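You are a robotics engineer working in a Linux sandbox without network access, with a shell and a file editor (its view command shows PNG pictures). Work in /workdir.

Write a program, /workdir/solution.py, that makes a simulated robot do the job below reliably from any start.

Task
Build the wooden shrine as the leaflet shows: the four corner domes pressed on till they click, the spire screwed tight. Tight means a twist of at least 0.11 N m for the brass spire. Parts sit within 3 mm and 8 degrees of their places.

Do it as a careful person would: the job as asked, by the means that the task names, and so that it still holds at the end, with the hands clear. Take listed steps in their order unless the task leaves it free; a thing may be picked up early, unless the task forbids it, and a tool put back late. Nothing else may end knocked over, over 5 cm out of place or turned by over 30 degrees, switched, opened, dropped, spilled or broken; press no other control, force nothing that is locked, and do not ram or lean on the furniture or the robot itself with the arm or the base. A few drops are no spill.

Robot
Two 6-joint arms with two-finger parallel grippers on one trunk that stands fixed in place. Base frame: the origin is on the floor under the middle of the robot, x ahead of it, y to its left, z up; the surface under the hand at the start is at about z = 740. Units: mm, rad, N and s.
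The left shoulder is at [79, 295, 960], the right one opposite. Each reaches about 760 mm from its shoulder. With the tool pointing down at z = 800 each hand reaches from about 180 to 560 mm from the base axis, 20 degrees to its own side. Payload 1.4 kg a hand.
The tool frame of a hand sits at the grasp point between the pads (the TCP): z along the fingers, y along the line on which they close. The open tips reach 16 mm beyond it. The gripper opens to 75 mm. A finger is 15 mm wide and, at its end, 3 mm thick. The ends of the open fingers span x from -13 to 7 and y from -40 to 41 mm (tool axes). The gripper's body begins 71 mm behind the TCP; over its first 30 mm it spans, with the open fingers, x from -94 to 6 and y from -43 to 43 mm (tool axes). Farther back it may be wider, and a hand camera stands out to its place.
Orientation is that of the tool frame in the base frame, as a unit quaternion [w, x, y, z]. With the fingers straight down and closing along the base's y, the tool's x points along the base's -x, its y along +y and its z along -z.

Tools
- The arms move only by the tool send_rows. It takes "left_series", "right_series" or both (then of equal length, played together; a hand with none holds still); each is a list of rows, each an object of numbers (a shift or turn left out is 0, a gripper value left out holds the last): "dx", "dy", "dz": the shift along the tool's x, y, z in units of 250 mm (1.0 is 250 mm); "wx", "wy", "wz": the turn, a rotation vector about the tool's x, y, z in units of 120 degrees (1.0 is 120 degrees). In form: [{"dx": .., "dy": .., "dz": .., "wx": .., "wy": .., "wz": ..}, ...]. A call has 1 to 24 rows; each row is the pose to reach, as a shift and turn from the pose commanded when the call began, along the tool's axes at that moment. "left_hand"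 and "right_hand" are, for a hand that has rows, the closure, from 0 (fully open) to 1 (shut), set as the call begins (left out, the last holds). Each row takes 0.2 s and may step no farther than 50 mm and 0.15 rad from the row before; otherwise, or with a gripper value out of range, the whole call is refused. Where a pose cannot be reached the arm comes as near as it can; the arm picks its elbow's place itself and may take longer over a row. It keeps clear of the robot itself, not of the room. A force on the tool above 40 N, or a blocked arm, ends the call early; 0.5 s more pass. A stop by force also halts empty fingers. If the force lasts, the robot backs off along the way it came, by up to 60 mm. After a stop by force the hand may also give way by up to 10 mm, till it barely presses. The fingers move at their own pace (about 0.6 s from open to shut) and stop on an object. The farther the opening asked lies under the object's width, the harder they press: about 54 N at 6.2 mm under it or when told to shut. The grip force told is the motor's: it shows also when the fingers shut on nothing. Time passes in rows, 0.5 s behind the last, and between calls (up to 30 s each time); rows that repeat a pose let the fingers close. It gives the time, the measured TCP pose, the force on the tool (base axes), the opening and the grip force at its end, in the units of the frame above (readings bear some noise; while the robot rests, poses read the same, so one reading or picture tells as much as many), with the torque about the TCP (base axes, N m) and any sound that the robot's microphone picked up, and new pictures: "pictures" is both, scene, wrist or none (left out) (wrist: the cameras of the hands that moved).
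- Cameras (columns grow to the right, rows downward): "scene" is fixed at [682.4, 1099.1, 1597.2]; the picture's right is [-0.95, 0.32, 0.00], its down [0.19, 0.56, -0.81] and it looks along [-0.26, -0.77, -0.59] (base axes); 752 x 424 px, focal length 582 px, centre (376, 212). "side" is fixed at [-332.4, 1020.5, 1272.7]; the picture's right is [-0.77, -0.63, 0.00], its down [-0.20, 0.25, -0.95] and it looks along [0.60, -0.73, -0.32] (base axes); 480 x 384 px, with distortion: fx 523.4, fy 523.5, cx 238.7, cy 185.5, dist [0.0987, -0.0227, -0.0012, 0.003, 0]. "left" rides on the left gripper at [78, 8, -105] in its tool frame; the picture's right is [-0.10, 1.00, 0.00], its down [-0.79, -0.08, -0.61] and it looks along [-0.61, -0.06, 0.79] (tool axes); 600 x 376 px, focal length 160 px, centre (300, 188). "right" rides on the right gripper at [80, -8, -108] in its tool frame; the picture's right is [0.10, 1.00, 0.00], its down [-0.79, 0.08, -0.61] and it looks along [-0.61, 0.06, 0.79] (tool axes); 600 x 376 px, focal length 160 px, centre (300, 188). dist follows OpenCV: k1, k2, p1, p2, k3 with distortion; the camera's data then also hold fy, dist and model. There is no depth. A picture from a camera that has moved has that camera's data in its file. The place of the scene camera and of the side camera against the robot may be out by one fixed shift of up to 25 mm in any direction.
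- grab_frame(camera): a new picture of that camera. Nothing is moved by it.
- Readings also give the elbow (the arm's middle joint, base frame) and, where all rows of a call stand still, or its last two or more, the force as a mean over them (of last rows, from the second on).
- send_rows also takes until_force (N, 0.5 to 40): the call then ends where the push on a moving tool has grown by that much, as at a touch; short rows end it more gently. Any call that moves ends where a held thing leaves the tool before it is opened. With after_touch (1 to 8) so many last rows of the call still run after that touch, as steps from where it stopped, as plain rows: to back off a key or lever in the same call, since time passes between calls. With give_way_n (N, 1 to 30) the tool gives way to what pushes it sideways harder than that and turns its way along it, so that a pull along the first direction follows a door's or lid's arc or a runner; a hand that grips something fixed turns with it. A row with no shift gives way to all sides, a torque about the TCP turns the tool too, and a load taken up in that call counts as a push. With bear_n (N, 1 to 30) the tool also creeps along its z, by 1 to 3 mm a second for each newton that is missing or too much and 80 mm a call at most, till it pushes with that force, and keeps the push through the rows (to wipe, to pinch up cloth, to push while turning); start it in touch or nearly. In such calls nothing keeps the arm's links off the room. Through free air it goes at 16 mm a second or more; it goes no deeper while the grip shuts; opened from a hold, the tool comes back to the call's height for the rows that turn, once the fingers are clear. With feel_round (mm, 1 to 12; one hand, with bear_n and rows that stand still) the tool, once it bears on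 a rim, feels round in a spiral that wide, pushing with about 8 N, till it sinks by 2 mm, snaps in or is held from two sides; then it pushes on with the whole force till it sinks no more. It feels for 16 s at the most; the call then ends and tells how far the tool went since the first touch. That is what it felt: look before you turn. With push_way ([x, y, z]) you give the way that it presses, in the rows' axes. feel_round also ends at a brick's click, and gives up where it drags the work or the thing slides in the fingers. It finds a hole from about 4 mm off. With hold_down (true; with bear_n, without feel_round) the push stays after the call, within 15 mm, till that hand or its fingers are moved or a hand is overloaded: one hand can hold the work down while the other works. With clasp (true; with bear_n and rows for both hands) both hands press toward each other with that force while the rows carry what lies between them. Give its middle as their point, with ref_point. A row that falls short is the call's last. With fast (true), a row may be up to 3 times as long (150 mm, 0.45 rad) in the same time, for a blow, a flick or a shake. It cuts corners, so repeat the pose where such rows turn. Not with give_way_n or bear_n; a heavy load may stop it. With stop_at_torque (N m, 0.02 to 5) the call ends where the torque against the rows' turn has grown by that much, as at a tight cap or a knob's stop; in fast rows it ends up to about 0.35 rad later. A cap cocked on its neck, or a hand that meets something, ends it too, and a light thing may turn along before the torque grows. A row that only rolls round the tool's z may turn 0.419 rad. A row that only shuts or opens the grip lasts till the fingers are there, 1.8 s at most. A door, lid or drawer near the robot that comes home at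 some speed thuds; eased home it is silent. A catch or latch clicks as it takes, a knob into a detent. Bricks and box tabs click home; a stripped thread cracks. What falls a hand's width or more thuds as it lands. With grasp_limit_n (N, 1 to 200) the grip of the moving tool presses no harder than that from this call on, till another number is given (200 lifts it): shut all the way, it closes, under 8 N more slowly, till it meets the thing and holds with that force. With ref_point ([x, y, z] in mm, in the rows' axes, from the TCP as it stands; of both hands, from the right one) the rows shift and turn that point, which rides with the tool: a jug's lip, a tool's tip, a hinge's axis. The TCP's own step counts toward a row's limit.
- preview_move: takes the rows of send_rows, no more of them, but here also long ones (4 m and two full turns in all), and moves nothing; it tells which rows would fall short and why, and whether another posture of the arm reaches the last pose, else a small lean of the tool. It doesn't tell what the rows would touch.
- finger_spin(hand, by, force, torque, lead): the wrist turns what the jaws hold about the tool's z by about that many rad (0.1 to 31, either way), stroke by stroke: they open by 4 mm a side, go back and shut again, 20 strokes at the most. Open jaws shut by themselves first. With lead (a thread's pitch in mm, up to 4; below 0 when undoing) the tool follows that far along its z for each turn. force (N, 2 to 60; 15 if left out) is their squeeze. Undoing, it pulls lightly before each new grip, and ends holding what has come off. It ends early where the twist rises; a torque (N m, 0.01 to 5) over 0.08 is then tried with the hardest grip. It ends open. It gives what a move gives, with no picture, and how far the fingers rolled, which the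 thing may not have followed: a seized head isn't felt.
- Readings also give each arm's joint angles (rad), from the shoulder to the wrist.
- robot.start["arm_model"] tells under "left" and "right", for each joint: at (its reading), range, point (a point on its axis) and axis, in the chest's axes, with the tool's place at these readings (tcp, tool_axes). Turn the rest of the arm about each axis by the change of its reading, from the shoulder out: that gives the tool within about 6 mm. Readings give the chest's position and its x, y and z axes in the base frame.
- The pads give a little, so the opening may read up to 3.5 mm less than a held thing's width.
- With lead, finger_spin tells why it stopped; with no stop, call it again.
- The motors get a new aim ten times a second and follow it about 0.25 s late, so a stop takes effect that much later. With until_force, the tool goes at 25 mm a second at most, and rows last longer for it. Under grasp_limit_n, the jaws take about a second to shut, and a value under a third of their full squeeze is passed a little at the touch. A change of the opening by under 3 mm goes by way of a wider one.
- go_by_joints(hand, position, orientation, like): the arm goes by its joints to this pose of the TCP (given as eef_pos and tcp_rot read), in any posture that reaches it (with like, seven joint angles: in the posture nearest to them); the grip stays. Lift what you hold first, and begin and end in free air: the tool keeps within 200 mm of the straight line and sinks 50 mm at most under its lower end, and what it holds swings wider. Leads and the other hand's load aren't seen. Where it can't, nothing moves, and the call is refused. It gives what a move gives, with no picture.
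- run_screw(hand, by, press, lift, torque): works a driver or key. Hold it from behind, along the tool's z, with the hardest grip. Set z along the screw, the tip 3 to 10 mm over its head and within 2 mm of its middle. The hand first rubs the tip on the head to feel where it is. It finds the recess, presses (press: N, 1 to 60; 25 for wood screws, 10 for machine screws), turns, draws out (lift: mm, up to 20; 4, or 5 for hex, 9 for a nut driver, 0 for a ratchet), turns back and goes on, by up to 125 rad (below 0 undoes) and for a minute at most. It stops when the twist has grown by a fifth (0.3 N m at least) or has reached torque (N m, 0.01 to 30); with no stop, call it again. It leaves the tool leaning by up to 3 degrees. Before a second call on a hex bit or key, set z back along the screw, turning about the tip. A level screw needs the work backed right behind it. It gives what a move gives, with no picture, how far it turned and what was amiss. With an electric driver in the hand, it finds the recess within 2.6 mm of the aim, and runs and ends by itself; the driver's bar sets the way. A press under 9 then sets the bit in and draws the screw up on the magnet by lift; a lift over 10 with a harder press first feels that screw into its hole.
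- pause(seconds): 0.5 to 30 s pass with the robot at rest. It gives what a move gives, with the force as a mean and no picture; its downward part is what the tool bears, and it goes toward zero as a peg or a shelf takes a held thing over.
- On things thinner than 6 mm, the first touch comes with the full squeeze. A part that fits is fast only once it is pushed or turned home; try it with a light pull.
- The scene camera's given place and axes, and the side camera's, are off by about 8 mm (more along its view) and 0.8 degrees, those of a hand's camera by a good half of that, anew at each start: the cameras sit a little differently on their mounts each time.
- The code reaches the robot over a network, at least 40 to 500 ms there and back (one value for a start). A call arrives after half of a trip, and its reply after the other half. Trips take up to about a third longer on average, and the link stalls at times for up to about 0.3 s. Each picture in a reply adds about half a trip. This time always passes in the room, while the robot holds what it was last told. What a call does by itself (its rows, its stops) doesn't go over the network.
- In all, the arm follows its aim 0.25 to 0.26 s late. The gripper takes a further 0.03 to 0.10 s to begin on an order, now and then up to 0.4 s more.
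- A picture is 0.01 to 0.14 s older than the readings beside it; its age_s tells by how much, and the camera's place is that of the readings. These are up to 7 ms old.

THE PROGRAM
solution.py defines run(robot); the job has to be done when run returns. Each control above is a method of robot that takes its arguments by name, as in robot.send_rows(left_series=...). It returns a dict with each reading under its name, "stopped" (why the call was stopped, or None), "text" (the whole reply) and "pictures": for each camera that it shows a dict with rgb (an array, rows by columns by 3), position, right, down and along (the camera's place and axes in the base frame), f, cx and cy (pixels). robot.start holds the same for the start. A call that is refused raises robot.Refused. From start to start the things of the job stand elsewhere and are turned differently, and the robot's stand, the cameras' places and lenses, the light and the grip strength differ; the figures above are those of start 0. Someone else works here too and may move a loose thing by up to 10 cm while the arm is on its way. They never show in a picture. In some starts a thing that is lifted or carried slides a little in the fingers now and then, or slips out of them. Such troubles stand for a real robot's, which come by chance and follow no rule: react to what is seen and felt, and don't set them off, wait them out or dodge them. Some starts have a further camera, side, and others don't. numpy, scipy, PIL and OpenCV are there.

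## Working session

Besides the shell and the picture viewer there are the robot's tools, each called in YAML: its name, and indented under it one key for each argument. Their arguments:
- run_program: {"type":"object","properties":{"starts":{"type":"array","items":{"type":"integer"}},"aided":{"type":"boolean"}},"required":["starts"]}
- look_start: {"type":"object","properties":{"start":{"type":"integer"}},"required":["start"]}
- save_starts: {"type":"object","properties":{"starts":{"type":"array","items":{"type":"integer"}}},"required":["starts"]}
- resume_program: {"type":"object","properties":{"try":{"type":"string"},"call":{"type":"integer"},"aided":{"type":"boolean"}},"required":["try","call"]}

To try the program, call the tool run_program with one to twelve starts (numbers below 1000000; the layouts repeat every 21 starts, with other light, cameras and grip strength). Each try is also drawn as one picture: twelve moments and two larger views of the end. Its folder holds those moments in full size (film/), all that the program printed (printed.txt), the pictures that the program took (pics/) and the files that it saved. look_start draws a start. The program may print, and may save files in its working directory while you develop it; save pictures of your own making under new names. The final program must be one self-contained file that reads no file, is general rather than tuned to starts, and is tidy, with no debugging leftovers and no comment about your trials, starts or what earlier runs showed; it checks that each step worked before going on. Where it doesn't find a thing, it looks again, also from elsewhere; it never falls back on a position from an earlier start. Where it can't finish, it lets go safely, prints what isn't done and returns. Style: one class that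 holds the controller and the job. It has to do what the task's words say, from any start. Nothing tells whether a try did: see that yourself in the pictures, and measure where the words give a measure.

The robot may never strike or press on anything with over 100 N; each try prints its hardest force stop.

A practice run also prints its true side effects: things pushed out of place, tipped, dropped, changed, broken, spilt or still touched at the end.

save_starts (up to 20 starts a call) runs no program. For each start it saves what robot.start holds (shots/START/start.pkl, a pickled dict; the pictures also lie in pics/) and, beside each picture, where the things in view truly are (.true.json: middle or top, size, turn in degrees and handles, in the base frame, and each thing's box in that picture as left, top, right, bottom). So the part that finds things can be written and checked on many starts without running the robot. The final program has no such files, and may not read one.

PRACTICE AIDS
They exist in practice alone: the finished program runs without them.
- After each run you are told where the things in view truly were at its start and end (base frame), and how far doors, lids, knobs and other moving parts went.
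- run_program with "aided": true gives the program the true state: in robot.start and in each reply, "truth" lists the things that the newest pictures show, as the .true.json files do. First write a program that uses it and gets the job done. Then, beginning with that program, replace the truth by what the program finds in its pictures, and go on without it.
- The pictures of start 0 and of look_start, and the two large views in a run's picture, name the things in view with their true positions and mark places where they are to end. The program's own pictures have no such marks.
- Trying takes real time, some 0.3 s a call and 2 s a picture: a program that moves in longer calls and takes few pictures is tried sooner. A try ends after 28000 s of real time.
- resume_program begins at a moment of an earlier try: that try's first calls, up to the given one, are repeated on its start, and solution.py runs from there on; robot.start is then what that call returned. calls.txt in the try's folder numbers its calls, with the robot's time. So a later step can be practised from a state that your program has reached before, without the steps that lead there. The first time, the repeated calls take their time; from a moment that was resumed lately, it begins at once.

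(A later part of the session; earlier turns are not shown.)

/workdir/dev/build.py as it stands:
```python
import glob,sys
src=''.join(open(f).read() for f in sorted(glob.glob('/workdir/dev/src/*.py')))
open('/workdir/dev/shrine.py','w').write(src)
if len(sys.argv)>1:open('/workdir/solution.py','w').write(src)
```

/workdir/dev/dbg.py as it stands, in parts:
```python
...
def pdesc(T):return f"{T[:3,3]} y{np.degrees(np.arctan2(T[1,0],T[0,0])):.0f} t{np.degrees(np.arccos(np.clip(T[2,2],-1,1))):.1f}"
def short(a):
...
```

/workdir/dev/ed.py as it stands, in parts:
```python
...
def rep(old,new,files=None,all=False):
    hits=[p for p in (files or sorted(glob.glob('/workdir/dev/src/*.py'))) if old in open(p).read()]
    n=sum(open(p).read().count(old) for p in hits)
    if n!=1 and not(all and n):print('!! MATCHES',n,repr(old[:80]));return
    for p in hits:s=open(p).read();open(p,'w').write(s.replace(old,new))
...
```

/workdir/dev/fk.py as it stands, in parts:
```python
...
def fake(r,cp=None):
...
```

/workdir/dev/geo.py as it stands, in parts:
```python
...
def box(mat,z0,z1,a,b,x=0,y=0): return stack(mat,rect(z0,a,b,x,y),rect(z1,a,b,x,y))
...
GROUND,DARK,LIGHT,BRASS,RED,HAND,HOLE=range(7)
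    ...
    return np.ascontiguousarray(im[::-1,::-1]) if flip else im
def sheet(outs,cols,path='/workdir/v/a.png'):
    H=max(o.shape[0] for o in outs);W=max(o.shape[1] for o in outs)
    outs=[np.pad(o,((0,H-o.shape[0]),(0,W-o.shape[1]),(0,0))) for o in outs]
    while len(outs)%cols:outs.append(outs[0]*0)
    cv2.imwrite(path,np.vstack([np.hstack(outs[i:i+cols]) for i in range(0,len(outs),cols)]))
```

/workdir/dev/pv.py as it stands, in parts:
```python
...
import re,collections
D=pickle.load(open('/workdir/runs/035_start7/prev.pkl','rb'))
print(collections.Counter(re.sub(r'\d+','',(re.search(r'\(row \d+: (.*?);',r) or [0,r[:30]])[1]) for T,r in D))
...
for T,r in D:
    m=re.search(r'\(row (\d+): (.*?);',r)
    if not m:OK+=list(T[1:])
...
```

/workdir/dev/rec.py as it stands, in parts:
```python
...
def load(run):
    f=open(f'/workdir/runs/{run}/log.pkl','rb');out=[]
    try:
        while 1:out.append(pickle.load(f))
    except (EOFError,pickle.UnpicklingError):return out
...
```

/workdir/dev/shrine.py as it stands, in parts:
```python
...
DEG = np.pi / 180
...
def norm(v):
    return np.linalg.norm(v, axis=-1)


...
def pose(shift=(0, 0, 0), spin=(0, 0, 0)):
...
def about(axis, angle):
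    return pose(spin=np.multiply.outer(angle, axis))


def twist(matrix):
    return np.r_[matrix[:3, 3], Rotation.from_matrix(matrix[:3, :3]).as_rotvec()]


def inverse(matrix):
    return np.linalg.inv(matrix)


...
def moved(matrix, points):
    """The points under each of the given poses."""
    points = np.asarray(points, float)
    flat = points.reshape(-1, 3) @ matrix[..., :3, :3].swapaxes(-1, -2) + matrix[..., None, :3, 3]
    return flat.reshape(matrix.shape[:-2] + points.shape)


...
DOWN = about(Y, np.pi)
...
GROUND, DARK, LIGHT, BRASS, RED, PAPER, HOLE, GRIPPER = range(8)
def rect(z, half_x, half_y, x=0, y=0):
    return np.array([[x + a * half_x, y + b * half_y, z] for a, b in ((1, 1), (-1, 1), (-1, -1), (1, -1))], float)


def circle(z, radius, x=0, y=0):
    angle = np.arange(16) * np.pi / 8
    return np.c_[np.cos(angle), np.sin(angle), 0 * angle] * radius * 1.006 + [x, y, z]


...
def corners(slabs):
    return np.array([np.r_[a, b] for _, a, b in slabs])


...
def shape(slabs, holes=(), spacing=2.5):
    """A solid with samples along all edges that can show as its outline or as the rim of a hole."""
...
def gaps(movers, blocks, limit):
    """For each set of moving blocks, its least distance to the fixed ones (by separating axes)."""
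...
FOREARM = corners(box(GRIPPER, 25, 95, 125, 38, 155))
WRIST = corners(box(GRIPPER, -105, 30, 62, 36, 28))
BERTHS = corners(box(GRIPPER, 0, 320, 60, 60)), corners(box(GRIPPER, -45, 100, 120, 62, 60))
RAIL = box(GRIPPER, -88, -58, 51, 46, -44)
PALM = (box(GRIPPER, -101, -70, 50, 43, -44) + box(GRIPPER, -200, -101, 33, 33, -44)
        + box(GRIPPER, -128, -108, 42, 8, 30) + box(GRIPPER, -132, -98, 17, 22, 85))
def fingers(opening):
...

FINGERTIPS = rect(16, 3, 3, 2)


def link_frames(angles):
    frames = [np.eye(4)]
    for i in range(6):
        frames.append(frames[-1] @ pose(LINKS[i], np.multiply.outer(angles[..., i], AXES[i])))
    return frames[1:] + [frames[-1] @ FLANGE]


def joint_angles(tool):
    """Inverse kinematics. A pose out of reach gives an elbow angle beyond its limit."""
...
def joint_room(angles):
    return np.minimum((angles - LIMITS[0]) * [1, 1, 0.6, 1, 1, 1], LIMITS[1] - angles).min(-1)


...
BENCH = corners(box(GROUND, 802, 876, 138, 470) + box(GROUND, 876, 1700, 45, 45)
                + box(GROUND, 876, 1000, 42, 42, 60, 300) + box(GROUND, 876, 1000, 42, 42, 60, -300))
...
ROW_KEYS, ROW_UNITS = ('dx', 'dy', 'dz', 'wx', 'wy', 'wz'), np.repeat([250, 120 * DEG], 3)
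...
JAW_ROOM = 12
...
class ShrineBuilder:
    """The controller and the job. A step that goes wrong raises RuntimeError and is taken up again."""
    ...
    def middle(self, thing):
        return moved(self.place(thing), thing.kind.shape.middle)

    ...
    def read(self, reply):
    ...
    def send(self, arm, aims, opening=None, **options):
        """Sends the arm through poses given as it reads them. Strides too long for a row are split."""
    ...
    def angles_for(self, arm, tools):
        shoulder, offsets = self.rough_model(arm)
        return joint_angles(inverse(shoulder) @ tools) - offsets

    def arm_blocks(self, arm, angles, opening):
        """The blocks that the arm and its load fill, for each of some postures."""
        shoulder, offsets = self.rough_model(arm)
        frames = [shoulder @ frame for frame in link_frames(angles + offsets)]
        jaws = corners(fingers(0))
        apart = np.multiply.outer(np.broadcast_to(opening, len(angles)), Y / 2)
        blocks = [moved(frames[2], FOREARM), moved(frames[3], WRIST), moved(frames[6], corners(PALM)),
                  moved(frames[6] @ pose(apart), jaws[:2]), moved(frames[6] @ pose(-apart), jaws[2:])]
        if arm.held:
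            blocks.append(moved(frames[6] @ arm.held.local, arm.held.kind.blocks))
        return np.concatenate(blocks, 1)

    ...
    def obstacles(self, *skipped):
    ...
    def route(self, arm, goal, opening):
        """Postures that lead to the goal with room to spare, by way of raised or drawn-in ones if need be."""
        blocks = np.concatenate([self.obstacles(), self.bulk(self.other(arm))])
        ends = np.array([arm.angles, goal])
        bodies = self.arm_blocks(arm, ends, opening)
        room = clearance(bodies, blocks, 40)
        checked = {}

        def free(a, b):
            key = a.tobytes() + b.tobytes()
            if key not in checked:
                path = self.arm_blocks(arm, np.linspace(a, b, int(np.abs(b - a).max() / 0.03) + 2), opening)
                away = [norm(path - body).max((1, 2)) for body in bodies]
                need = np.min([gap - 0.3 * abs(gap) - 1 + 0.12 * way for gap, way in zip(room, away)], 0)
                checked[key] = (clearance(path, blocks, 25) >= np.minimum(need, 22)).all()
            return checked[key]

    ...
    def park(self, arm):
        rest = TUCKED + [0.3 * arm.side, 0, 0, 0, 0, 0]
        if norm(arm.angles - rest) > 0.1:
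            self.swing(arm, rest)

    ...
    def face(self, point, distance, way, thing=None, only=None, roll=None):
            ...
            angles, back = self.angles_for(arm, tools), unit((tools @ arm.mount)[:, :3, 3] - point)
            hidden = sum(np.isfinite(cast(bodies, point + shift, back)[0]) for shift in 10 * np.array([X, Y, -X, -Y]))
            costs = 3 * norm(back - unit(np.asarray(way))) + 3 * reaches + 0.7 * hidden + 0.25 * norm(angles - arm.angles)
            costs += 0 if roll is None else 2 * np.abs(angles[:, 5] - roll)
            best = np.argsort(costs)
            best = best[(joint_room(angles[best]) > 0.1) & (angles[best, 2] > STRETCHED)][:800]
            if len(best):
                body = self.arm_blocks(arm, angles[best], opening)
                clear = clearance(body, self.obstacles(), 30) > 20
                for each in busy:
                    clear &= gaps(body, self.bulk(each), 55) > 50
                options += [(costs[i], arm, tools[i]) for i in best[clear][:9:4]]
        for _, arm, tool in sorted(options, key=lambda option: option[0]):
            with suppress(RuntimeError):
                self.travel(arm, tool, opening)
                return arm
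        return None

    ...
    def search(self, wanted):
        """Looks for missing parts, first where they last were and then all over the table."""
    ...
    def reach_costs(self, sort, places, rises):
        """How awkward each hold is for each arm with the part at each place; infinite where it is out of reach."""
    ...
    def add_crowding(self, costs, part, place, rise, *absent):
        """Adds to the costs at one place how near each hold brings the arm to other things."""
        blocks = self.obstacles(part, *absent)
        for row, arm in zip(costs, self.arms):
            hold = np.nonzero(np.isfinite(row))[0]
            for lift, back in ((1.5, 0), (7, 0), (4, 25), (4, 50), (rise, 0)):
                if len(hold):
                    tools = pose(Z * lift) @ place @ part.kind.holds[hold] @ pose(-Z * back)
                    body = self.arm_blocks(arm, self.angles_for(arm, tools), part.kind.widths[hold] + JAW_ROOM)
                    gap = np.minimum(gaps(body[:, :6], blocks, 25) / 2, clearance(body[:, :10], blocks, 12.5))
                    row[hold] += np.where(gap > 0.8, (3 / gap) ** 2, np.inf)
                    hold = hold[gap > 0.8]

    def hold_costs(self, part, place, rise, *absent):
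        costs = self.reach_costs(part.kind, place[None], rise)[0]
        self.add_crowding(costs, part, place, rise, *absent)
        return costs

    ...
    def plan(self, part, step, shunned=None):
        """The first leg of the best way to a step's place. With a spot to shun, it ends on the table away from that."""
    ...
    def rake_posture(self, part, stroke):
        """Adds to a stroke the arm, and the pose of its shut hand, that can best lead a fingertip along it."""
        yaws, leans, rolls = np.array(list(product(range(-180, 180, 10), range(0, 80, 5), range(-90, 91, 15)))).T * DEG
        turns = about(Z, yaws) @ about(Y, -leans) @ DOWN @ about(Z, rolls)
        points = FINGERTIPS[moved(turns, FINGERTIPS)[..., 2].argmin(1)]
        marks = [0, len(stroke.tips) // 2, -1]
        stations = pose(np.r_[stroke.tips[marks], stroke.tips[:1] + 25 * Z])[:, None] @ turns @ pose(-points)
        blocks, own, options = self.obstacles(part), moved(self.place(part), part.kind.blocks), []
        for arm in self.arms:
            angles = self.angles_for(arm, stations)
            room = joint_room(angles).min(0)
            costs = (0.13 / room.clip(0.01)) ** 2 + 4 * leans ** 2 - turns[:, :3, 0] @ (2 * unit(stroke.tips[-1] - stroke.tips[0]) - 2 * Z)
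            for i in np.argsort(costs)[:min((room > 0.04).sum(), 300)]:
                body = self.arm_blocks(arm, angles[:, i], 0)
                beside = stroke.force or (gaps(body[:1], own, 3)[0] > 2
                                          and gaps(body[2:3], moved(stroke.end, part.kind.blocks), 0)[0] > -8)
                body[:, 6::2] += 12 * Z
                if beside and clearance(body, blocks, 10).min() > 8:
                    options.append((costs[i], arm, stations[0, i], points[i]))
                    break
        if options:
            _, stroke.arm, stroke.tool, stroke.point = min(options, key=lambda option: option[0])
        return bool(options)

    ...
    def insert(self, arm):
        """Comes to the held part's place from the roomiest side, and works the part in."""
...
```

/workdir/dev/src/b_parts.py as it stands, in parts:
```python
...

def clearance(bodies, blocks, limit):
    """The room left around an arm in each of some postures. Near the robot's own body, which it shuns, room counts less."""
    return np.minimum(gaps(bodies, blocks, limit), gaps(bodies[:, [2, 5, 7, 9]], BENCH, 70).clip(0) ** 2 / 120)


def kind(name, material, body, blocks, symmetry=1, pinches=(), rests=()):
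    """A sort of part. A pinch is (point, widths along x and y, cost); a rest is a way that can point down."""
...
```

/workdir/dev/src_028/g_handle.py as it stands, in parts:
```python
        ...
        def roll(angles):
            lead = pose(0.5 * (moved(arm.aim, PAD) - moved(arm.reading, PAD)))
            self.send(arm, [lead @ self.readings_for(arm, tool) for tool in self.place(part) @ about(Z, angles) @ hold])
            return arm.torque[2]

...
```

```bash
cd /workdir/dev; cat > body4.py <<'E'
from sv import *
def blocks(n,R,o):
    S=pose((60,300 if n=='left' else -300,960));q=joint_angles(inverse(S)@R);F=[S@f for f in link_frames(q)]
    return np.concatenate([moved(F[2],FOREARM),moved(F[3],WRIST),moved(F[6],corners(PALM+fingers(o)))]),F
for run in sorted(glob.glob('/workdir/runs/0[23]*')):
    if not os.path.exists(run+'/log.pkl') or int(run.split('/')[-1][:3])<27:continue
    L=load(run.split('/')[-1])
    for i,(a,r) in enumerate(L):
        for n in('left','right'):
            if a.get(n+'_hand')==1 and 'grasp_limit_n' in a and r[n+'_eef_pos'][0]<300:
                r0=L[i-1][1]
                R=pose(r0[n+'_eef_pos'],Rotation.from_quat(np.roll(r0[n+'_tcp_rot'],-1)).as_rotvec())
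                g=[round(gaps(b[None,None],BENCH,200)[0]) for b in blocks(n,R,r0[n+'_opening'])[0]]
                if min(g)<24:print(run[14:17]+run[23:],i,n[0],R[:3,3].round(),(R[:3,2]*10).round(),(R[:3,0]*10).round(),round(r[n+'_opening']),g)
E
python3 body4.py | cut -c1-200
```

```text
02849 565 l [198. 243. 760.] [-3. -0. -9.] [-9. -0.  3.] 22 [157, 108, 76, 103, 28, 9, 63, 63, 64, 64]
02849 702 r [202.  65. 766.] [-4. -1. -9.] [-9.  3.  4.] 25 [145, 118, 77, 107, 44, 22, 73, 76, 58, 62]
02850 445 l [252. -98. 768.] [ -1.   2. -10.] [-10.   0.   1.] 22 [135, 121, 112, 132, 51, 20, 110, 111, 109, 109]
02850 462 r [276.  -1. 764.] [  2.  -1. -10.] [-7. -7. -1.] 23 [109, 87, 85, 97, 53, 22, 104, 85, 138, 130]
03164 527 r [ 252. -287.  762.] [ -1.  -0. -10.] [-10.  -1.   1.] 22 [162, 132, 110, 130, 51, 19, 107, 107, 112, 112]
03169 466 l [216. -39. 765.] [ -2.  -1. -10.] [-7.  7.  1.] 22 [122, 100, 63, 89, 48, 15, 92, 92, 58, 57]
03171 95 r [ 272. -454.  775.] [  2.  -0. -10.] [-7.  7. -2.] 39 [109, 88, 79, 94, 54, 23, 141, 133, 92, 73]
03171 459 l [253. -97. 765.] [ -1.  -0. -10.] [-10.   2.   1.] 22 [132, 123, 105, 127, 53, 20, 115, 115, 102, 102]
03173 515 l [208.  75. 761.] [-2.  2. -9.] [-6.  7.  3.] 22 [120, 79, 49, 74, 42, 14, 85, 85, 46, 42]
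03173 541 r [216. -90. 765.] [-3.  2. -9.] [-8.  5.  4.] 22 [141, 110, 70, 98, 48, 22, 88, 91, 62, 62]
03175 528 l [205.  32. 763.] [ -2.  -1. -10.] [-6.  8.  0.] 22 [104, 70, 40, 63, 39, 10, 84, 84, 39, 34]
03183 478 r [ 261. -159.  762.] [ 3.  4. -9.] [-5. -7. -5.] 22 [74, 65, 57, 64, 47, 20, 83, 58, 127, 116]
03291 429 r [205. -73. 780.] [ -1.  -1. -10.] [-7. -7.  2.] 20 [119, 72, 44, 68, 27, 16, 44, 40, 75, 77]
03293 108 r [ 276. -376.  778.] [  3.  -0. -10.] [-7.  7. -2.] 49 [100, 89, 77, 90, 49, 18, 146, 135, 91, 70]
03294 601 l [204.  76. 762.] [-2.  2. -9.] [-6.  7.  3.] 22 [119, 77, 46, 71, 38, 13, 81, 81, 43, 40]
03294 635 r [215. -90. 765.] [-3.  3. -9.] [-8.  5.  4.] 22 [135, 106, 67, 94, 47, 21, 88, 91, 60, 60]
03295 699 l [257. 225. 765.] [ -1.  -2. -10.] [-10.   1.   0.] 25 [159, 133, 115, 134, 53, 22, 115, 115, 111, 112]
03473 671 l [208.  75. 760.] [-2.  2. -9.] [-6.  7.  3.] 22 [123, 82, 50, 76, 41, 13, 85, 85, 47, 44]
03473 700 r [215. -90. 764.] [-3.  2. -9.] [-8.  5.  4.] 22 [141, 110, 71, 99, 46, 19, 87, 89, 63, 63]
03474 769 l [256. 224. 767.] [ -1.  -0. -10.] [-10.  -1.   1.] 25 [164, 130, 114, 134, 54, 22, 111, 111, 115, 115]
03485 537 r [ 251. -291.  763.] [  0.   2. -10.] [-10.  -2.  -1.] 22 [138, 115, 93, 112, 37, 5, 96, 92, 110, 108]
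03490 293 r [ 213. -225.  782.] [ -1.  -1. -10.] [-7. -7.  2.] 20 [125, 73, 48, 71, 37, 22, 49, 43, 85, 87]
03496 996 l [208.  37. 766.] [-2. -4. -9.] [-5.  8. -3.] 22 [90, 81, 44, 67, 47, 18, 89, 89, 43, 38]
```

```bash
cd /workdir/dev; cat > ../solution.py <<'E'
import sys;sys.path.insert(0,'/workdir/dev')
from shrine import *
import pickle
def run(robot):
    b=ShrineBuilder(robot);rng=np.random.default_rng(1);out=[]
    b.unknown_height=0
    b.park(b.arms[1]);arm=b.arms[0]
    b.send(arm,[pose((330,200,900))@DOWN],35)
    while len(out)<600:
        yaw=rng.uniform(-110,110)*DEG;lean=rng.uniform(-40,35)*DEG
        R=about(Z,yaw)@about(Y,-lean)@DOWN
        y=rng.uniform(-50,400);z=rng.choice([rng.uniform(755,790),rng.uniform(790,930)],p=[.7,.3])
        xs=np.arange(460,100,-2.5)
        T=pose(np.c_[xs,xs*0+y,xs*0+z])@R
        q=joint_angles(inverse(arm.shoulder)@T);ok=joint_room(q)>.03
        g=gaps(b.arm_blocks(arm,np.nan_to_num(q),arm.opening),BENCH,100)
        i=np.argmax(g<32)
        if i==0 or not ok[i:i+14].all():continue
        T=T[i:i+23][np.cumprod(ok[i:i+23])>0]
        first=pose((340,y,900))@R
        if joint_room(joint_angles(inverse(arm.shoulder)@first))<.03:continue
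        T=np.array([first,*T])
        rows=[dict(zip(ROW_KEYS,(twist(inverse(arm.aim)@t)/ROW_UNITS).tolist())) for t in T]
        try:r=robot.preview_move(left_series=rows)['text']
        except robot.Refused as e:r='REF '+str(e)
        out.append((T,r))
    pickle.dump(out,open('prev.pkl','wb'))
E
```

```text
(no output)
```

run_program:
  starts: [91]
  aided: true

```text
start 91: the program ran to its end; ended at 147 s after 602 calls; force stops 0; side effects: none; picture: runs/036_start91/film.png
truly, at the start (base frame, mm): shrine plinth middle [429.0, -10.0, 766.0], turned -90.0 degrees; red shrine seat middle [318.0, -334.0, 762.0], turned 42.0 degrees; fretted back screen middle [445.0, -310.0, 808.0], turned -90.0 degrees; side railing middle [370.0, -201.0, 776.0], turned -90.0 degrees; small shrine lamp middle [210.0, -81.0, 758.0], turned -20.0 degrees; side railing middle [370.0, -309.0, 776.0], turned -90.0 degrees; small shrine lamp middle [287.0, 17.0, 767.0], turned 42.0 degrees; shrine pillar middle [525.0, -227.0, 827.0], turned -90.0 degrees; shrine pillar middle [525.0, -279.0, 827.0], turned -90.0 degrees; shrine pillar middle [525.0, -331.0, 827.0], turned -90.0 degrees; shrine pillar middle [525.0, -383.0, 827.0], turned -90.0 degrees; shrine roof middle [457.0, 236.0, 791.0], turned 83.0 degrees; large tower tier middle [450.0, 409.0, 756.0], turned -58.0 degrees; middle tower tier middle [622.0, 282.0, 750.0], turned 78.0 degrees; small tower tier middle [307.0, 338.0, 759.0], turned 20.0 degrees; brass arch crest middle [445.0, -185.0, 772.0], turned -90.0 degrees
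truly, at the end (base frame, mm): shrine plinth middle [429.0, -10.0, 766.0], turned -90.0 degrees; red shrine seat middle [318.0, -334.0, 762.0], turned 42.0 degrees; fretted back screen middle [445.0, -310.0, 808.0], turned -90.0 degrees; side railing middle [370.0, -201.0, 776.0], turned -90.0 degrees; small shrine lamp middle [210.0, -81.0, 758.0], turned -20.0 degrees; side railing middle [370.0, -309.0, 776.0], turned -90.0 degrees; small shrine lamp middle [287.0, 17.0, 767.0], turned 42.0 degrees; shrine pillar middle [525.0, -227.0, 827.0], turned -90.0 degrees; shrine pillar middle [525.0, -279.0, 827.0], turned -90.0 degrees; shrine pillar middle [525.0, -331.0, 827.0], turned -90.0 degrees; shrine pillar middle [525.0, -383.0, 827.0], turned -90.0 degrees; shrine roof middle [457.0, 236.0, 791.0], turned 83.0 degrees; large tower tier middle [450.0, 409.0, 756.0], turned -58.0 degrees; middle tower tier middle [622.0, 282.0, 750.0], turned 78.0 degrees; small tower tier middle [307.0, 338.0, 759.0], turned 20.0 degrees; brass arch crest middle [445.0, -185.0, 772.0], turned -90.0 degrees
```

```bash
cd /workdir/dev; cat > pv4.py <<'E'
from sv import *
import re,collections
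from scipy.optimize import least_squares
S=pose((60,300,960))
def blocks(R,o):
    q=joint_angles(inverse(S)@R);F=[S@f for f in link_frames(q)]
    return np.concatenate([moved(F[2],FOREARM),moved(F[3],WRIST),moved(F[6],corners(PALM+fingers(o)))])
def G(B,bench):return np.array([gaps(B[:,i:i+1],bench,100) for i in range(B.shape[1])]).T
for run,o in(('035_start7',75),('036_start91',35)):
    D=pickle.load(open(f'/workdir/runs/{run}/prev.pkl','rb'));E=[];first=0
    for T,r in D:
        m=re.search(r'\(row (\d+): (.*?);',r)
        if m and 'body' in m[2]:
            if int(m[1])>2:E.append(pose((1.5,0,0))@T[int(m[1])-1])
            else:first+=1
    E=np.array(E);BE=np.array([blocks(R,o) for R in E]);g=G(BE,BENCH)
    print(run,len(E),first)
    for i in range(10):
        k=np.nonzero(g.argmin(1)==i)[0]
        if len(k):print(i,len(k),np.percentile(g[k,i],[0,10,30,50,70,90,100]))
    k=(np.delete(g,[4,5],1).min(1)>24)&(BE[:,5,:,1].max(1)<420)&(BE[:,5,:,2].mean(1)<900)
    T=E[k];print(len(T))
    def f(p):
        c=moved(T,p[:3]);d=np.c_[c[:,0]-p[3],np.maximum(c[:,2]-p[4],p[5]-c[:,2])].clip(0)
        return norm(d)-p[6]
    r=least_squares(f,[90,10,-120,138,860,800,35.],loss='soft_l1');print(r.x,np.percentile(f(r.x),[0,5,25,50,75,95,100]))
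    import matplotlib;matplotlib.use('Agg');import matplotlib.pyplot as plt
    k=(np.delete(g,[4,5],1).min(1)>22);c=moved(E[k],r.x[:3])
    plt.subplot(121);plt.scatter(c[:,0],c[:,2],s=6,c=c[:,1],cmap='jet',vmin=0,vmax=450);plt.subplot(122);plt.scatter(c[:,0],c[:,1],s=6,c=c[:,2],cmap='jet',vmin=800,vmax=1000)
plt.gcf().set_size_inches(11,6);plt.savefig('/workdir/v/a.png',dpi=90)
E
python3 pv4.py 2>&1| cut -c1-200
```

```text
035_start7 476 0
0 2 [15.4 15.6 16.  16.3 16.7 17.  17.2]
1 13 [-15.1  -6.    4.7   9.   10.9  14.   17.6]
2 1 [8.2 8.2 8.2 8.2 8.2 8.2 8.2]
3 2 [-2.4 -1.7 -0.5  0.7  2.   3.2  3.8]
5 201 [-29.2  -5.2   3.2   9.5  13.8  17.8  23.1]
6 6 [12.6 12.6 14.7 16.8 17.  19.1 21. ]
7 109 [-25.4  -3.9   8.1  12.1  13.7  15.5  19.2]
8 7 [-6.5  2.3 10.3 14.  15.1 17.1 17.5]
9 135 [-8.6  7.2 12.4 14.4 15.5 17.8 22.2]
109
[  84.6    8.3 -116.9  161.4  851.2  797.2   18.1] [-3.6 -3.  -1.4 -0.   1.2  3.1  6.3]
Traceback (most recent call last):
  File "/workdir/dev/pv4.py", line 27, in <module>
    import matplotlib;matplotlib.use('Agg');import matplotlib.pyplot as plt
    ^^^^^^^^^^^^^^^^^
ModuleNotFoundError: No module named 'matplotlib'
```

```bash
cd /workdir/dev; python3 - <<'E'
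s=open('pv4.py').read()
s=s[:s.index('    import matplotlib')]+'''    k=(np.delete(g,[4,5],1).min(1)>22);c=moved(E[k],(85,8,-117))
    for x,y,z in c:
        cv2.circle(im,(int((x-80)*3),int((1020-z)*2)),2,(255*(o==75),int(200*(abs(y-300)<70)),255*(o!=75)),-1)
        cv2.circle(im,(int(400+(x-80)*3),int(500-y)),2,(255*(z<860),255*(z>900),255*(860<z<900)),-1)
for z in range(760,1020,20):cv2.putText(im,str(z),(0,(1020-z)*2),0,.35,0)
for x in range(80,200,20):cv2.putText(im,str(x),((x-80)*3-10,555),0,.35,0)
cv2.imwrite('/workdir/v/a.png',im)
'''
s=s.replace('for run,o in','im=np.full((560,800,3),255,np.uint8)\nfor run,o in').replace('255*(z<860),255*(z>900),255*(860<z<900)','255*int(z<860),200*int(z>900),255*int(860<z<900)')
open('pv4.py','w').write(s)
E
python3 pv4.py 2>&1| cut -c1-200 | tail -n +13
```

```text
036_start91 437 0
1 11 [-3.5  8.6 11.2 12.5 12.8 15.3 15.8]
2 2 [ 3.8  5.4  8.6 11.8 15.1 18.3 19.9]
5 198 [-23.7  -4.5   4.2  10.   15.8  18.1  21.7]
6 22 [-15.7  11.6  16.7  20.2  22.2  23.2  24.7]
7 75 [-0.1 11.6 14.9 16.  16.6 18.9 22.4]
8 25 [-7.4 13.6 15.  17.1 20.9 23.  24.3]
9 104 [-6.2 12.3 14.8 15.5 16.5 17.5 21.7]
90
[  85.8    8.6 -115.7  156.   844.9  800.    23.8] [-3.3 -2.  -1.1 -0.   1.   2.   3.3]
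```

View /workdir/v/a.png

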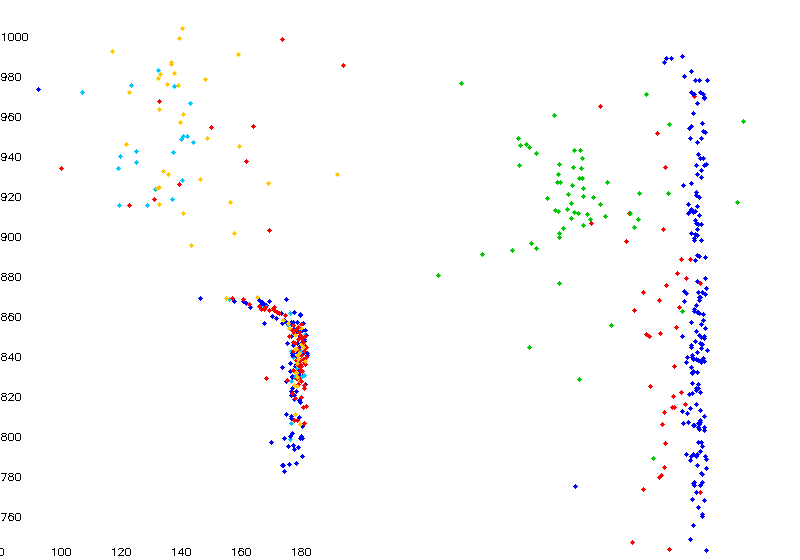

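```bash
cd /workdir/dev; cat > pv5.py <<'E'
from sv import *
import re,collections
from scipy.optimize import least_squares
S=pose((60,300,960))
def blocks(R,o):
    q=joint_angles(inverse(S)@R);F=[S@f for f in link_frames(q)]
    return np.concatenate([moved(F[2],FOREARM),moved(F[3],WRIST),moved(F[6],corners(PALM+fingers(o)))])
E=[];BE=[]
for run,o in(('035_start7',75),('036_start91',35)):
    D=pickle.load(open(f'/workdir/runs/{run}/prev.pkl','rb'))
    for T,r in D:
        m=re.search(r'\(row (\d+): (.*?);',r)
        if m and 'body' in m[2] and int(m[1])>2:E.append(pose((1.5,0,0))@T[int(m[1])-1]);BE.append(blocks(E[-1],o))
E=np.array(E);BE=np.array(BE);C=moved(E,corners(box(GRIPPER,-118,-116,1,1,85,8)))
def bench(p):return corners(box(GROUND,p[0],p[1],150,p[2])+box(GROUND,840,1700,p[3],p[3])+box(GROUND,840,1040,p[4],p[5],60,300))
def parts(p):
    B=bench(p);return np.array([gaps(C,B,100)-p[6],gaps(BE[:,[2,6,7,8,9]],B,100)-p[7],gaps(BE[:,[0,1]],B,100)-p[8]])
f=lambda p:parts(p).min(0)
r=least_squares(f,[798,848,440,45,52,52,30,4,0.1],loss='cauchy',f_scale=3,diff_step=2e-3,max_nfev=25);print(r.x)
P=parts(r.x)
for i in range(3):k=P.argmin(0)==i;print(i,k.sum(),np.percentile(P[i,k],[0,5,25,50,75,95,100]))
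for j in np.argsort(-P.min(0))[:22]:print(E[j][:3,3].round(),(E[j][:3,2]*10).round(),C[j].mean((0,1)).round(),P[:,j].round())
E
python3 pv5.py 2>&1| cut -c1-200
```

```text
[780.4 859.9 425.4  62.3  48.3  23.5  26.7   4.9  -8.1]
0 326 [-23.1 -13.   -3.5  -0.3   1.7   3.7  23.7]
1 581 [-14.7  -4.3  -1.6  -0.1   1.9   4.8  17.6]
2 6 [-6.1 -4.9 -1.4  0.3  3.8  9.9 11.7]
[210. 170. 909.] [ 4. -2. -9.] [ 93. 225. 975.] [24. 50. 93.]
[122. 417. 912.] [  2.  -0. -10.] [  20.  453. 1009.] [73. 18. 64.]
[386.  -5. 759.] [ 9. -1. -4.] [279.  89. 788.] [73. 95. 12.]
[184. 312. 878.] [  2.   2. -10.] [101. 238. 970.] [10. 11. 50.]
[242. 439. 938.] [ 7.  5. -6.] [120. 361. 936.] [ 9. 85. 36.]
[270. 260. 889.] [ 5. -1. -9.] [144. 303. 949.] [ 8. 94. 83.]
[156. 343. 901.] [  0.  -0. -10.] [ 153.  263. 1022.] [17.  8. 56.]
[186. 398. 865.] [  1.  -2. -10.] [ 90. 388. 974.] [ 36.   7. 108.]
[174. 395. 813.] [ -1.   0. -10.] [100. 417. 936.] [48.  7. 96.]
[182. 316. 849.] [ -2.   1. -10.] [138. 349. 983.] [ 10.   7. 108.]
[172. 285. 897.] [  0.  -3. -10.] [175. 398. 987.] [47.  7. 37.]
[270. 225. 923.] [ 5. -2. -8.] [143. 280. 968.] [ 7. 95. 87.]
[176. 201. 832.] [ -3.   1. -10.] [133. 216. 969.] [ 32.   7. 108.]
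[182. 313. 825.] [ -2.   1. -10.] [140. 349. 959.] [ 11.   7. 108.]
[182. 257. 841.] [-3.  2. -9.] [149. 283. 980.] [ 12.   7. 108.]
[186. 375. 843.] [-4.  4. -8.] [194. 378. 987.] [ 71.   6. 108.]
[184.  44. 813.] [-4. -3. -9.] [164.  41. 957.] [69.  6. 89.]
[184. 338. 812.] [-3. -2. -9.] [149. 317. 951.] [13.  6. 97.]
[206. -15. 816.] [-4. -9. -3.] [272. 107. 777.] [73.  6. 79.]
[250. 245. 863.] [  3.  -1. -10.] [142. 285. 952.] [  6.  71. 100.]
[182. 181. 815.] [-4. -2. -9.] [150. 174. 956.] [68.  6. 98.]
[182. 307. 803.] [-4. -2. -9.] [160. 306. 947.] [ 23.   6. 100.]
```

```bash
cd /workdir/dev; python3 - <<'E'
s=open('pv5.py').read()
s=s[:s.index('def bench')]+'''
def bench(p):return corners(box(GROUND,800,p[0],150,430)+box(GROUND,800,p[1],p[2],430)+box(GROUND,840,1700,45,45)+box(GROUND,840,1040,52,45,60,300))
for p in([842,850,100],[842,880,110],[842,870,120]):
  B=bench(p);P=np.array([gaps(C,B,100)-31,gaps(BE[:,[2,6,7,8,9]],B,100)-5,gaps(BE[:,[0,1]],B,100)])
  for i in range(3):k=P.argmin(0)==i;print(i,k.sum(),np.percentile(P[i,k],[0,5,25,50,75,95,100]))
  if p[1]==850:
    for j in np.argsort(-P.min(0))[:14]:J=BE[j,[7,9]].reshape(-1,3);print(E[j][:3,3].round(),(E[j][:3,2]*10).round(),C[j].mean((0,1)).round(),J[J[:,0].argmin()].round(),P[:,j].round())
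'''
open('pv5.py','w').write(s)
E
python3 pv5.py 2>&1| cut -c1-200
```

```text
0 335 [-31.1 -15.4  -5.8  -3.6  -2.    1.9   9.2]
1 569 [-27.7  -4.2  -0.9   2.3   6.7   9.6  14.5]
2 9 [-16.8 -12.5  -5.   -1.7  -1.3   7.3   8.4]
[182. 210. 873.] [-2. -3. -9.] [ 152.  178. 1011.] [147. 250. 942.] [44. 15. 80.]
[179.  40. 875.] [-3. -4. -9.] [ 162.   27. 1019.] [151.  90. 940.] [ 69.  14. 100.]
[184.  58. 871.] [ -1.  -3. -10.] [215. 171. 957.] [121.   3. 966.] [69. 13. 96.]
[184.  42. 871.] [-3. -5. -8.] [ 181.   53. 1015.] [161. 102. 929.] [69. 13. 97.]
[234. 277. 830.] [ 2. -7. -6.] [197. 417. 836.] [148. 311. 868.] [15. 12. 54.]
[184. 326. 869.] [  0.  -2. -10.] [ 178.  266. 1001.] [130. 429. 920.] [34. 12. 53.]
[182. 286. 875.] [ -0.  -3. -10.] [ 169.  238. 1011.] [132. 303. 944.] [27. 12. 43.]
[222. 126. 832.] [ 1. -6. -8.] [214. 267. 865.] [146. 169. 880.] [34. 11. 37.]
[209. 267. 810.] [  2.  -3. -10.] [157. 372. 896.] [151. 266. 875.] [21. 11. 31.]
[186.  38. 878.] [  3.   0. -10.] [ 89.  90. 972.] [120. -18. 928.] [30. 11. 65.]
[230. 351. 816.] [  1.  -1. -10.] [196. 276. 935.] [150. 356. 875.] [51. 11. 65.]
[186. 163. 863.] [  0.   1. -10.] [215. 228. 989.] [109.  82. 921.] [69. 11. 97.]
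[202.  49. 824.] [ 1. -3. -9.] [184. 169. 904.] [146.  69. 887.] [ 30.  11. 100.]
[176. 378. 871.] [  2.  -1. -10.] [ 91. 442. 968.] [132. 347. 938.] [65. 10. 43.]
0 344 [-31.1 -15.2  -5.8  -3.6  -1.9   2.3   9.2]
1 560 [-27.7  -4.2  -0.9   2.3   6.6   9.6  14.5]
2 9 [-16.8 -12.5  -5.   -1.7  -1.3   7.3   8.4]
0 350 [-31.1 -16.4  -6.   -3.8  -2.    2.1   9.2]
1 554 [-27.7  -4.2  -0.9   2.3   6.5   9.5  14.5]
2 9 [-16.8 -12.5  -5.   -1.7  -1.3   7.3   8.4]
```

```bash
cd /workdir/dev; cat ed.py | head -40; cat > /tmp/e.py <<'E'
import sys;sys.path.insert(0,'/workdir/dev')
from ed import *
rep('''def clearance(bodies, blocks, limit):
    """The room left around an arm in each of some postures. Near the robot's own body, which it shuns, room counts less."""
    return np.minimum(gaps(bodies, blocks, limit), gaps(bodies[:, [2, 5, 7, 9]], BENCH, 70).clip(0) ** 2 / 120)''',
'''def body_room(arm, angles, opening):
    """How much nearer to its own body the robot would let a hand come, which it reckons from its readings."""
    tools = arm.shoulder @ link_frames(angles)[-1]
    blocks = hand_blocks(tools, opening)
    blocks[:, 2:4] = moved(pose(moved(tools, (85, 8 * arm.side, -117))), CAMERA_BERTH)
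    return gaps(blocks, BENCH, 45) - 18''')
rep('''FINGERTIPS = rect(16, 3, 3, 2)
''','''def hand_blocks(tools, opening):
    jaws, apart = corners(fingers(0)), np.multiply.outer(np.broadcast_to(opening, len(tools)), Y / 2)
    return np.concatenate([moved(tools, corners(PALM)), moved(tools @ pose(apart), jaws[:2]),
                           moved(tools @ pose(-apart), jaws[2:])], 1)
''')
rep('''RAIL = box(''','''CAMERA_BERTH = corners(box(GRIPPER, 22, 23, 26, 26))
FINGERTIPS = rect(16, 3, 3, 2)
RAIL = box(''')
rep('''        jaws = corners(fingers(0))
        apart = np.multiply.outer(np.broadcast_to(opening, len(angles)), Y / 2)
        blocks = [moved(frames[2], FOREARM), moved(frames[3], WRIST), moved(frames[6], corners(PALM)),
                  moved(frames[6] @ pose(apart), jaws[:2]), moved(frames[6] @ pose(-apart), jaws[2:])]
''','''        blocks = [moved(frames[2], FOREARM), moved(frames[3], WRIST), hand_blocks(frames[6], opening)]
''')
rep('''        room = clearance(bodies, blocks, 40)
''','''        room = np.minimum(gaps(bodies, blocks, 40), body_room(arm, ends, opening).clip(0))
''')
rep('''                path = self.arm_blocks(arm, np.linspace(a, b, int(np.abs(b - a).max() / 0.03) + 2), opening)
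''','''                postures = np.linspace(a, b, int(np.abs(b - a).max() / 0.03) + 2)
                path = self.arm_blocks(arm, postures, opening)
''')
rep('''                checked[key] = (clearance(path, blocks, 25) >= np.minimum(need, 22)).all()
''','''                checked[key] = (np.minimum(gaps(path, blocks, 25), body_room(arm, postures, opening).clip(0))
                                >= np.minimum(need, 22)).all()
''')
rep('''                clear = clearance(body, self.obstacles(), 30) > 20
''','''                clear = np.minimum(gaps(body, self.obstacles(), 30), body_room(arm, angles[best], opening)) > 20
''')
rep('''                    body = self.arm_blocks(arm, self.angles_for(arm, tools), part.kind.widths[hold] + JAW_ROOM)
                    gap = np.minimum(gaps(body[:, :6], blocks, 25) / 2, clearance(body[:, :10], blocks, 12.5))
''','''                    posture = arm, self.angles_for(arm, tools), part.kind.widths[hold] + JAW_ROOM
                    body = self.arm_blocks(*posture)
                    gap = np.min([gaps(body[:, :6], blocks, 25) / 2, gaps(body[:, 6:10], blocks, 12.5), body_room(*posture) / 2], 0)
''')
rep('''                if beside and clearance(body, blocks, 10).min() > 8:
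''','''                if beside and min(*gaps(body, blocks, 10), *body_room(arm, angles[:, i], 0)) > 8:
''')
E
python3 /tmp/e.py; python3 build.py; grep -n "clearance" src/*.py; (timeout 500 python3 -u fk.py 034_start85 034_start90 034_start96 032_start94 > /tmp/a.txt 2>&1 &) ; timeout 500 python3 -u fk.py 032_start91 028_start49 032_start95  > /tmp/b.txt 2>&1; sleep 20; cat /tmp/a.txt /tmp/b.txt | cut -c1-260
```

```text
import glob
def rep(old,new,files=None,all=False):
    hits=[p for p in (files or sorted(glob.glob('/workdir/dev/src/*.py'))) if old in open(p).read()]
    n=sum(open(p).read().count(old) for p in hits)
    if n!=1 and not(all and n):print('!! MATCHES',n,repr(old[:80]));return
    for p in hits:s=open(p).read();open(p,'w').write(s.replace(old,new))
def fn(text):
    """replace whole functions/methods by name; '# after X' first line inserts a new one"""
    import re
    for blk in re.split(r'\n@@\n',text.strip('\n')):
        after=None
        if blk.startswith('# after '):after,blk=blk.split('\n',1);after=after[8:]
        delete=blk.startswith('# delete ')
        name=blk[9:].strip() if delete else after or re.search(r'def (\w+)',blk).group(1)
        for p in sorted(glob.glob('/workdir/dev/src/*.py')):
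            L=open(p).read().split('\n')
            I=[i for i,l in enumerate(L) if re.match(rf'(    )?def {name}\(',l)]
            if I:
                i=I[0];ind=len(L[i])-len(L[i].lstrip());j=i+1
                while j<len(L) and(not L[j].strip() or len(L[j])-len(L[j].lstrip())>ind):j+=1
                while not L[j-1].strip():j-=1
                if L[i-1].strip()=='@staticmethod':i-=1
                gap=['']*(1 if ind else 2)
                if delete:L[i-len(gap):j]=[]
                elif after:L[j:j]=gap+blk.split('\n')
                else:L[i:j]=blk.split('\n')
                open(p,'w').write('\n'.join(L));break
        else:print('!! NO FUNCTION',name)
034_start85 327s clock 648 R0 pil:22+ pil:11 the dome is out of reach. lar:13+ the dome is out of reach.  the dome is not fitted; the dome is not fitted.
034_start90 112s clock 831 R0 RAKE RAKE RAKE RAKE RAKE RAKE dom:20+ the dome does not sit right. lar:14+ RAKE mid:14+ e is built.
032_start91 215s clock 587 R0 the spire is out of reach.  the spire is not fitted.
028_start49 194s clock 589 R0 the spire is out of reach.  the spire is not fitted.
032_start95 44s clock 754 R40 pli:6 [0. 0.]-12 roo:12+ dom:23+ RAKE spi:17+ e is built.
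```

```bash
cd /workdir/dev; pkill -f fk.py; cat > /tmp/q.py <<'E'
import sys;sys.path.insert(0,'/workdir/dev')
from fk import *
for r,i in(('034_start85',14),('034_start90',11),('032_start91',18)):
  b=fake(r);p=b.parts[i];print(pdesc(p.local),p.local[:3,2],b.middle(p))
  others=[o for o in b.parts if o is not p]
  C=b.reach_costs(p.kind,p.local[None],20)[0];blocks=b.obstacles(p,*others);rows=[]
  for arm,c in zip(b.arms,C):
    h=np.nonzero(np.isfinite(c))[0]
    G=[]
    for lift, back in ((1.5, 0), (7, 0), (4, 25), (4, 50), (20, 0)):
        tools = pose(Z * lift) @ p.local @ p.kind.holds[h] @ pose(-Z * back)
        po=arm,b.angles_for(arm,tools),p.kind.widths[h]+12;body=b.arm_blocks(*po)
        G.append([gaps(body[:,:6],blocks,25),gaps(body[:,6:10],blocks,12),body_room(*po)])
    G=np.min(G,0).T
    rows+=[(min(g[0],g[1]*9,g[2]+5),arm.name[0],round(c[k],1),g.round(),(p.local@p.kind.holds[k])[:3,2]*10//1,moved(p.local@p.kind.holds[k],(85,0,-117)).round()) for g,k in zip(G,h)]
  for row in sorted(rows,key=lambda r:-r[0])[:6]:print(*row[1:])
E
python3 /tmp/q.py | cut -c1-200
```

```text
[ 264.8 -284.2  759.3] y8 t124.2 [-0.8 -0.1 -0.6] [ 252.2 -286.1  750.7]
r 0.3 [25.  4. 27.] [ -4.   1. -10.] [ 218. -329.  894.]
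r 0.6 [25.  3. 27.] [ -5.  -1. -10.] [ 235. -289.  903.]
r 0.3 [25.  9. 24.] [ -3.  -1. -10.] [ 209. -292.  898.]
r 0.3 [25.  4. 19.] [ -3.  -3. -10.] [ 206. -255.  894.]
r 0.3 [25.  9. 14.] [ -2.  -1. -10.] [ 185. -296.  887.]
r 0.2 [25.  5. 10.] [ -2.   1. -10.] [ 194. -334.  883.]
[223.2 -52.5 759.5] y-34 t124.2 [-0.7  0.5 -0.6] [212.7 -45.3 750.9]
l 0.7 [20.  3. 27.] [ -4.   0. -10.] [200.   9. 894.]
r 0.4 [20.  3. 25.] [ -4.   0. -10.] [200.   9. 894.]
l 0.2 [12.  5. 16.] [ -3.  -1. -10.] [181.  24. 883.]
r 0.4 [12.  5. 15.] [ -3.  -1. -10.] [181.  24. 883.]
l 1.0 [12.  8. 27.] [ -3.   1. -10.] [177. -21. 898.]
r 0.3 [12.  8. 27.] [ -3.   1. -10.] [177. -21. 898.]
[214.1  56.6 760.2] y-6 t117.5 [-0.9  0.1 -0.5] [195.6  58.4 750.5]
l 0.5 [21.  9. 27.] [ -4.   0. -10.] [174.  61. 904.]
r 0.5 [21.  9. 27.] [ -4.   0. -10.] [174.  61. 904.]
l 0.4 [19.  3. 25.] [ -5.  -2. -10.] [180.  98. 899.]
r 0.9 [19.  3. 27.] [ -5.  -2. -10.] [180.  98. 899.]
r 0.4 [13.  3. 27.] [ -4.   2. -10.] [173.  23. 899.]
l 0.6 [13.  3. 27.] [ -4.   2. -10.] [173.  23. 899.]
```

```bash
cd /workdir/dev; cat > /tmp/q.py <<'E'
import sys;sys.path.insert(0,'/workdir/dev')
from fk import *
for r,i in(('034_start85',14),('034_start90',11),('032_start91',18)):
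  b=fake(r);p=b.parts[i];print(pdesc(p.local),p.local[:3,2],b.middle(p))
  for q,s in zip(b.parts,b.steps):
    if q is not p and b.parts.index(q)<max(15,i):q.parent,q.local=s.base,s.goal
  C=b.reach_costs(p.kind,p.local[None],20)[0];blocks=b.obstacles(p);rows=[]
  for arm,c in zip(b.arms,C):
    h=np.nonzero(np.isfinite(c))[0]
    G=[]
    for lift, back in ((1.5, 0), (7, 0), (4, 25), (4, 50), (20, 0)):
        tools = pose(Z * lift) @ p.local @ p.kind.holds[h] @ pose(-Z * back)
        po=arm,b.angles_for(arm,tools),p.kind.widths[h]+12;body=b.arm_blocks(*po)
        G.append([gaps(body[:,:6],blocks,25),gaps(body[:,6:10],blocks,12),body_room(*po)])
    G=np.min(G,0).T
    rows+=[(min(g[0],g[1]*9,g[2]+5),arm.name[0],round(c[k],1),g.round(),(p.local@p.kind.holds[k])[:3,2]*10//1,moved(p.local@p.kind.holds[k],(85,0,-117)).round()) for g,k in zip(G,h)]
  for row in sorted(rows,key=lambda r:-r[0])[:4]:print(*row[1:])
  print(b.hold_costs(p,p.local,20).min(),short(b.plan(p,b.steps[i])))
E
python3 /tmp/q.py | cut -c1-200; grep -h "plan dome\|plan spire" ../runs/034_start85/out.txt ../runs/034_start90/out.txt ../runs/028_start49/out.txt | cut -c1-130 | head -30
```

```text
[ 264.8 -284.2  759.3] y8 t124.2 [-0.8 -0.1 -0.6] [ 252.2 -286.1  750.7]
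r 0.3 [25.  4. 27.] [ -4.   1. -10.] [ 218. -329.  894.]
r 0.6 [25.  3. 27.] [ -5.  -1. -10.] [ 235. -289.  903.]
r 0.3 [25.  9. 24.] [ -3.  -1. -10.] [ 209. -292.  898.]
r 0.3 [25.  9. 14.] [ -2.  -1. -10.] [ 185. -296.  887.]
0.6745546574113035 None
[223.2 -52.5 759.5] y-34 t124.2 [-0.7  0.5 -0.6] [212.7 -45.3 750.9]
l 0.2 [12.  5. 16.] [ -3.  -1. -10.] [181.  24. 883.]
r 0.4 [12.  5. 15.] [ -3.  -1. -10.] [181.  24. 883.]
r 0.6 [25.  1. 16.] [ -4.  -3. -10.] [209.  49. 871.]
l 1.0 [ 9.  8. 27.] [ -3.   1. -10.] [177. -21. 898.]
1.2343117607625735 None
[214.1  56.6 760.2] y-6 t117.5 [-0.9  0.1 -0.5] [195.6  58.4 750.5]
l 0.3 [ 4. 10. 25.] [ -3.   0. -10.] [148.  63. 896.]
r 0.3 [ 4. 10. 27.] [ -3.   0. -10.] [148.  63. 896.]
r 0.9 [ 3.  3. 27.] [ -5.  -2. -10.] [180.  98. 899.]
r 11.0 [-1.  1. 13.] [-4. -4. -9.] [165. 137. 878.]
2.9285214809402875 None
479 plan dome11 -> <right w23 c6.7 last=True [47. 58. 12.] y-75 t0.0 lean30>
506 plan dome14 -> <right w23 c20.9 last=False [ 320.5 -412.8  759.9] y116 t85.4 lean35>
515 plan dome14 -> None
530 plan dome14 -> <right w23 c33.1 last=False [343.5 -22.8 759.9] y58 t85.4 lean35>
549 plan dome14 -> <right w23 c18.4 last=False [335.4 -18.2 759.9] y177 t85.4 lean25>
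568 plan dome14 -> <right w23 c8.4 last=True [ 47. -58.  12.] y60 t0.0 lean60>
596 plan dome13 -> <right w23 c6.3 last=True [-47.  58.  12.] y-45 t0.0 lean20>
622 plan dome12 -> <right w23 c6.3 last=True [-47. -58.  12.] y-60 t0.0 lean20>
486 plan dome13 -> <right w23 c6.6 last=True [47. 58. 12.] y-45 t0.0 lean30>
511 plan dome11 -> None
522 plan dome11 -> None
525 plan dome11 -> <left w23 c28.2 last=False [421.  213.3 759.9] y168 t85.4 lean35>
546 plan dome12 -> <right w23 c7.3 last=True [ 47. -58.  12.] y-30 t0.0 lean45>
571 plan dome12 -> <right w23 c6.7 last=True [ 47. -58.  12.] y-60 t0.0 lean20>
582 plan dome14 -> <right w23 c6.3 last=True [-47.  58.  12.] y-45 t0.0 lean20>
607 plan dome11 -> <right w23 c7.7 last=True [-47. -58.  12.] y45 t0.0 lean40>
482 plan dome13 -> <left w23 c6.7 last=True [47. 58. 12.] y45 t0.0 lean40>
507 plan dome11 -> <right w23 c6.8 last=True [ 47. -58.  12.] y-45 t0.0 lean40>
531 plan dome14 -> <left w23 c6.4 last=True [-47.  58.  12.] y45 t0.0 lean30>
558 plan dome12 -> <left w23 c9.8 last=True [-47. -58.  12.] y-165 t0.0 lean20>
695 plan spire18 -> <right w26 c28.3 last=False [292.3 -53.9 769.4] y-29 t117.5 lean25>
713 plan spire18 -> <right w26 c10.8 last=True [-0.  0. 75.] y-15 t0.0 lean90>
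966 plan dome12 -> <right w23 c6.4 last=True [-47. -58.  12.] y-165 t0.0 lean30>
979 plan dome14 -> <left w23 c6.4 last=True [-47.  58.  12.] y45 t0.0 lean30>
991 plan dome11 -> <right w23 c7.1 last=True [ 47. -58.  12.] y-45 t0.0 lean40>
1003 plan dome13 -> <left w23 c7.2 last=True [47. 58. 12.] y45 t0.0 lean40>
1015 plan spire18 -> <right w26 c6.5 last=True [ 0.  0. 75.] y0 t0.0 lean40>
1053 plan spire18 -> <right w26 c7.6 last=True [ 0.  0. 75.] y-0 t0.0 lean30>
1174 plan spire18 -> None
1186 plan spire18 -> None
```

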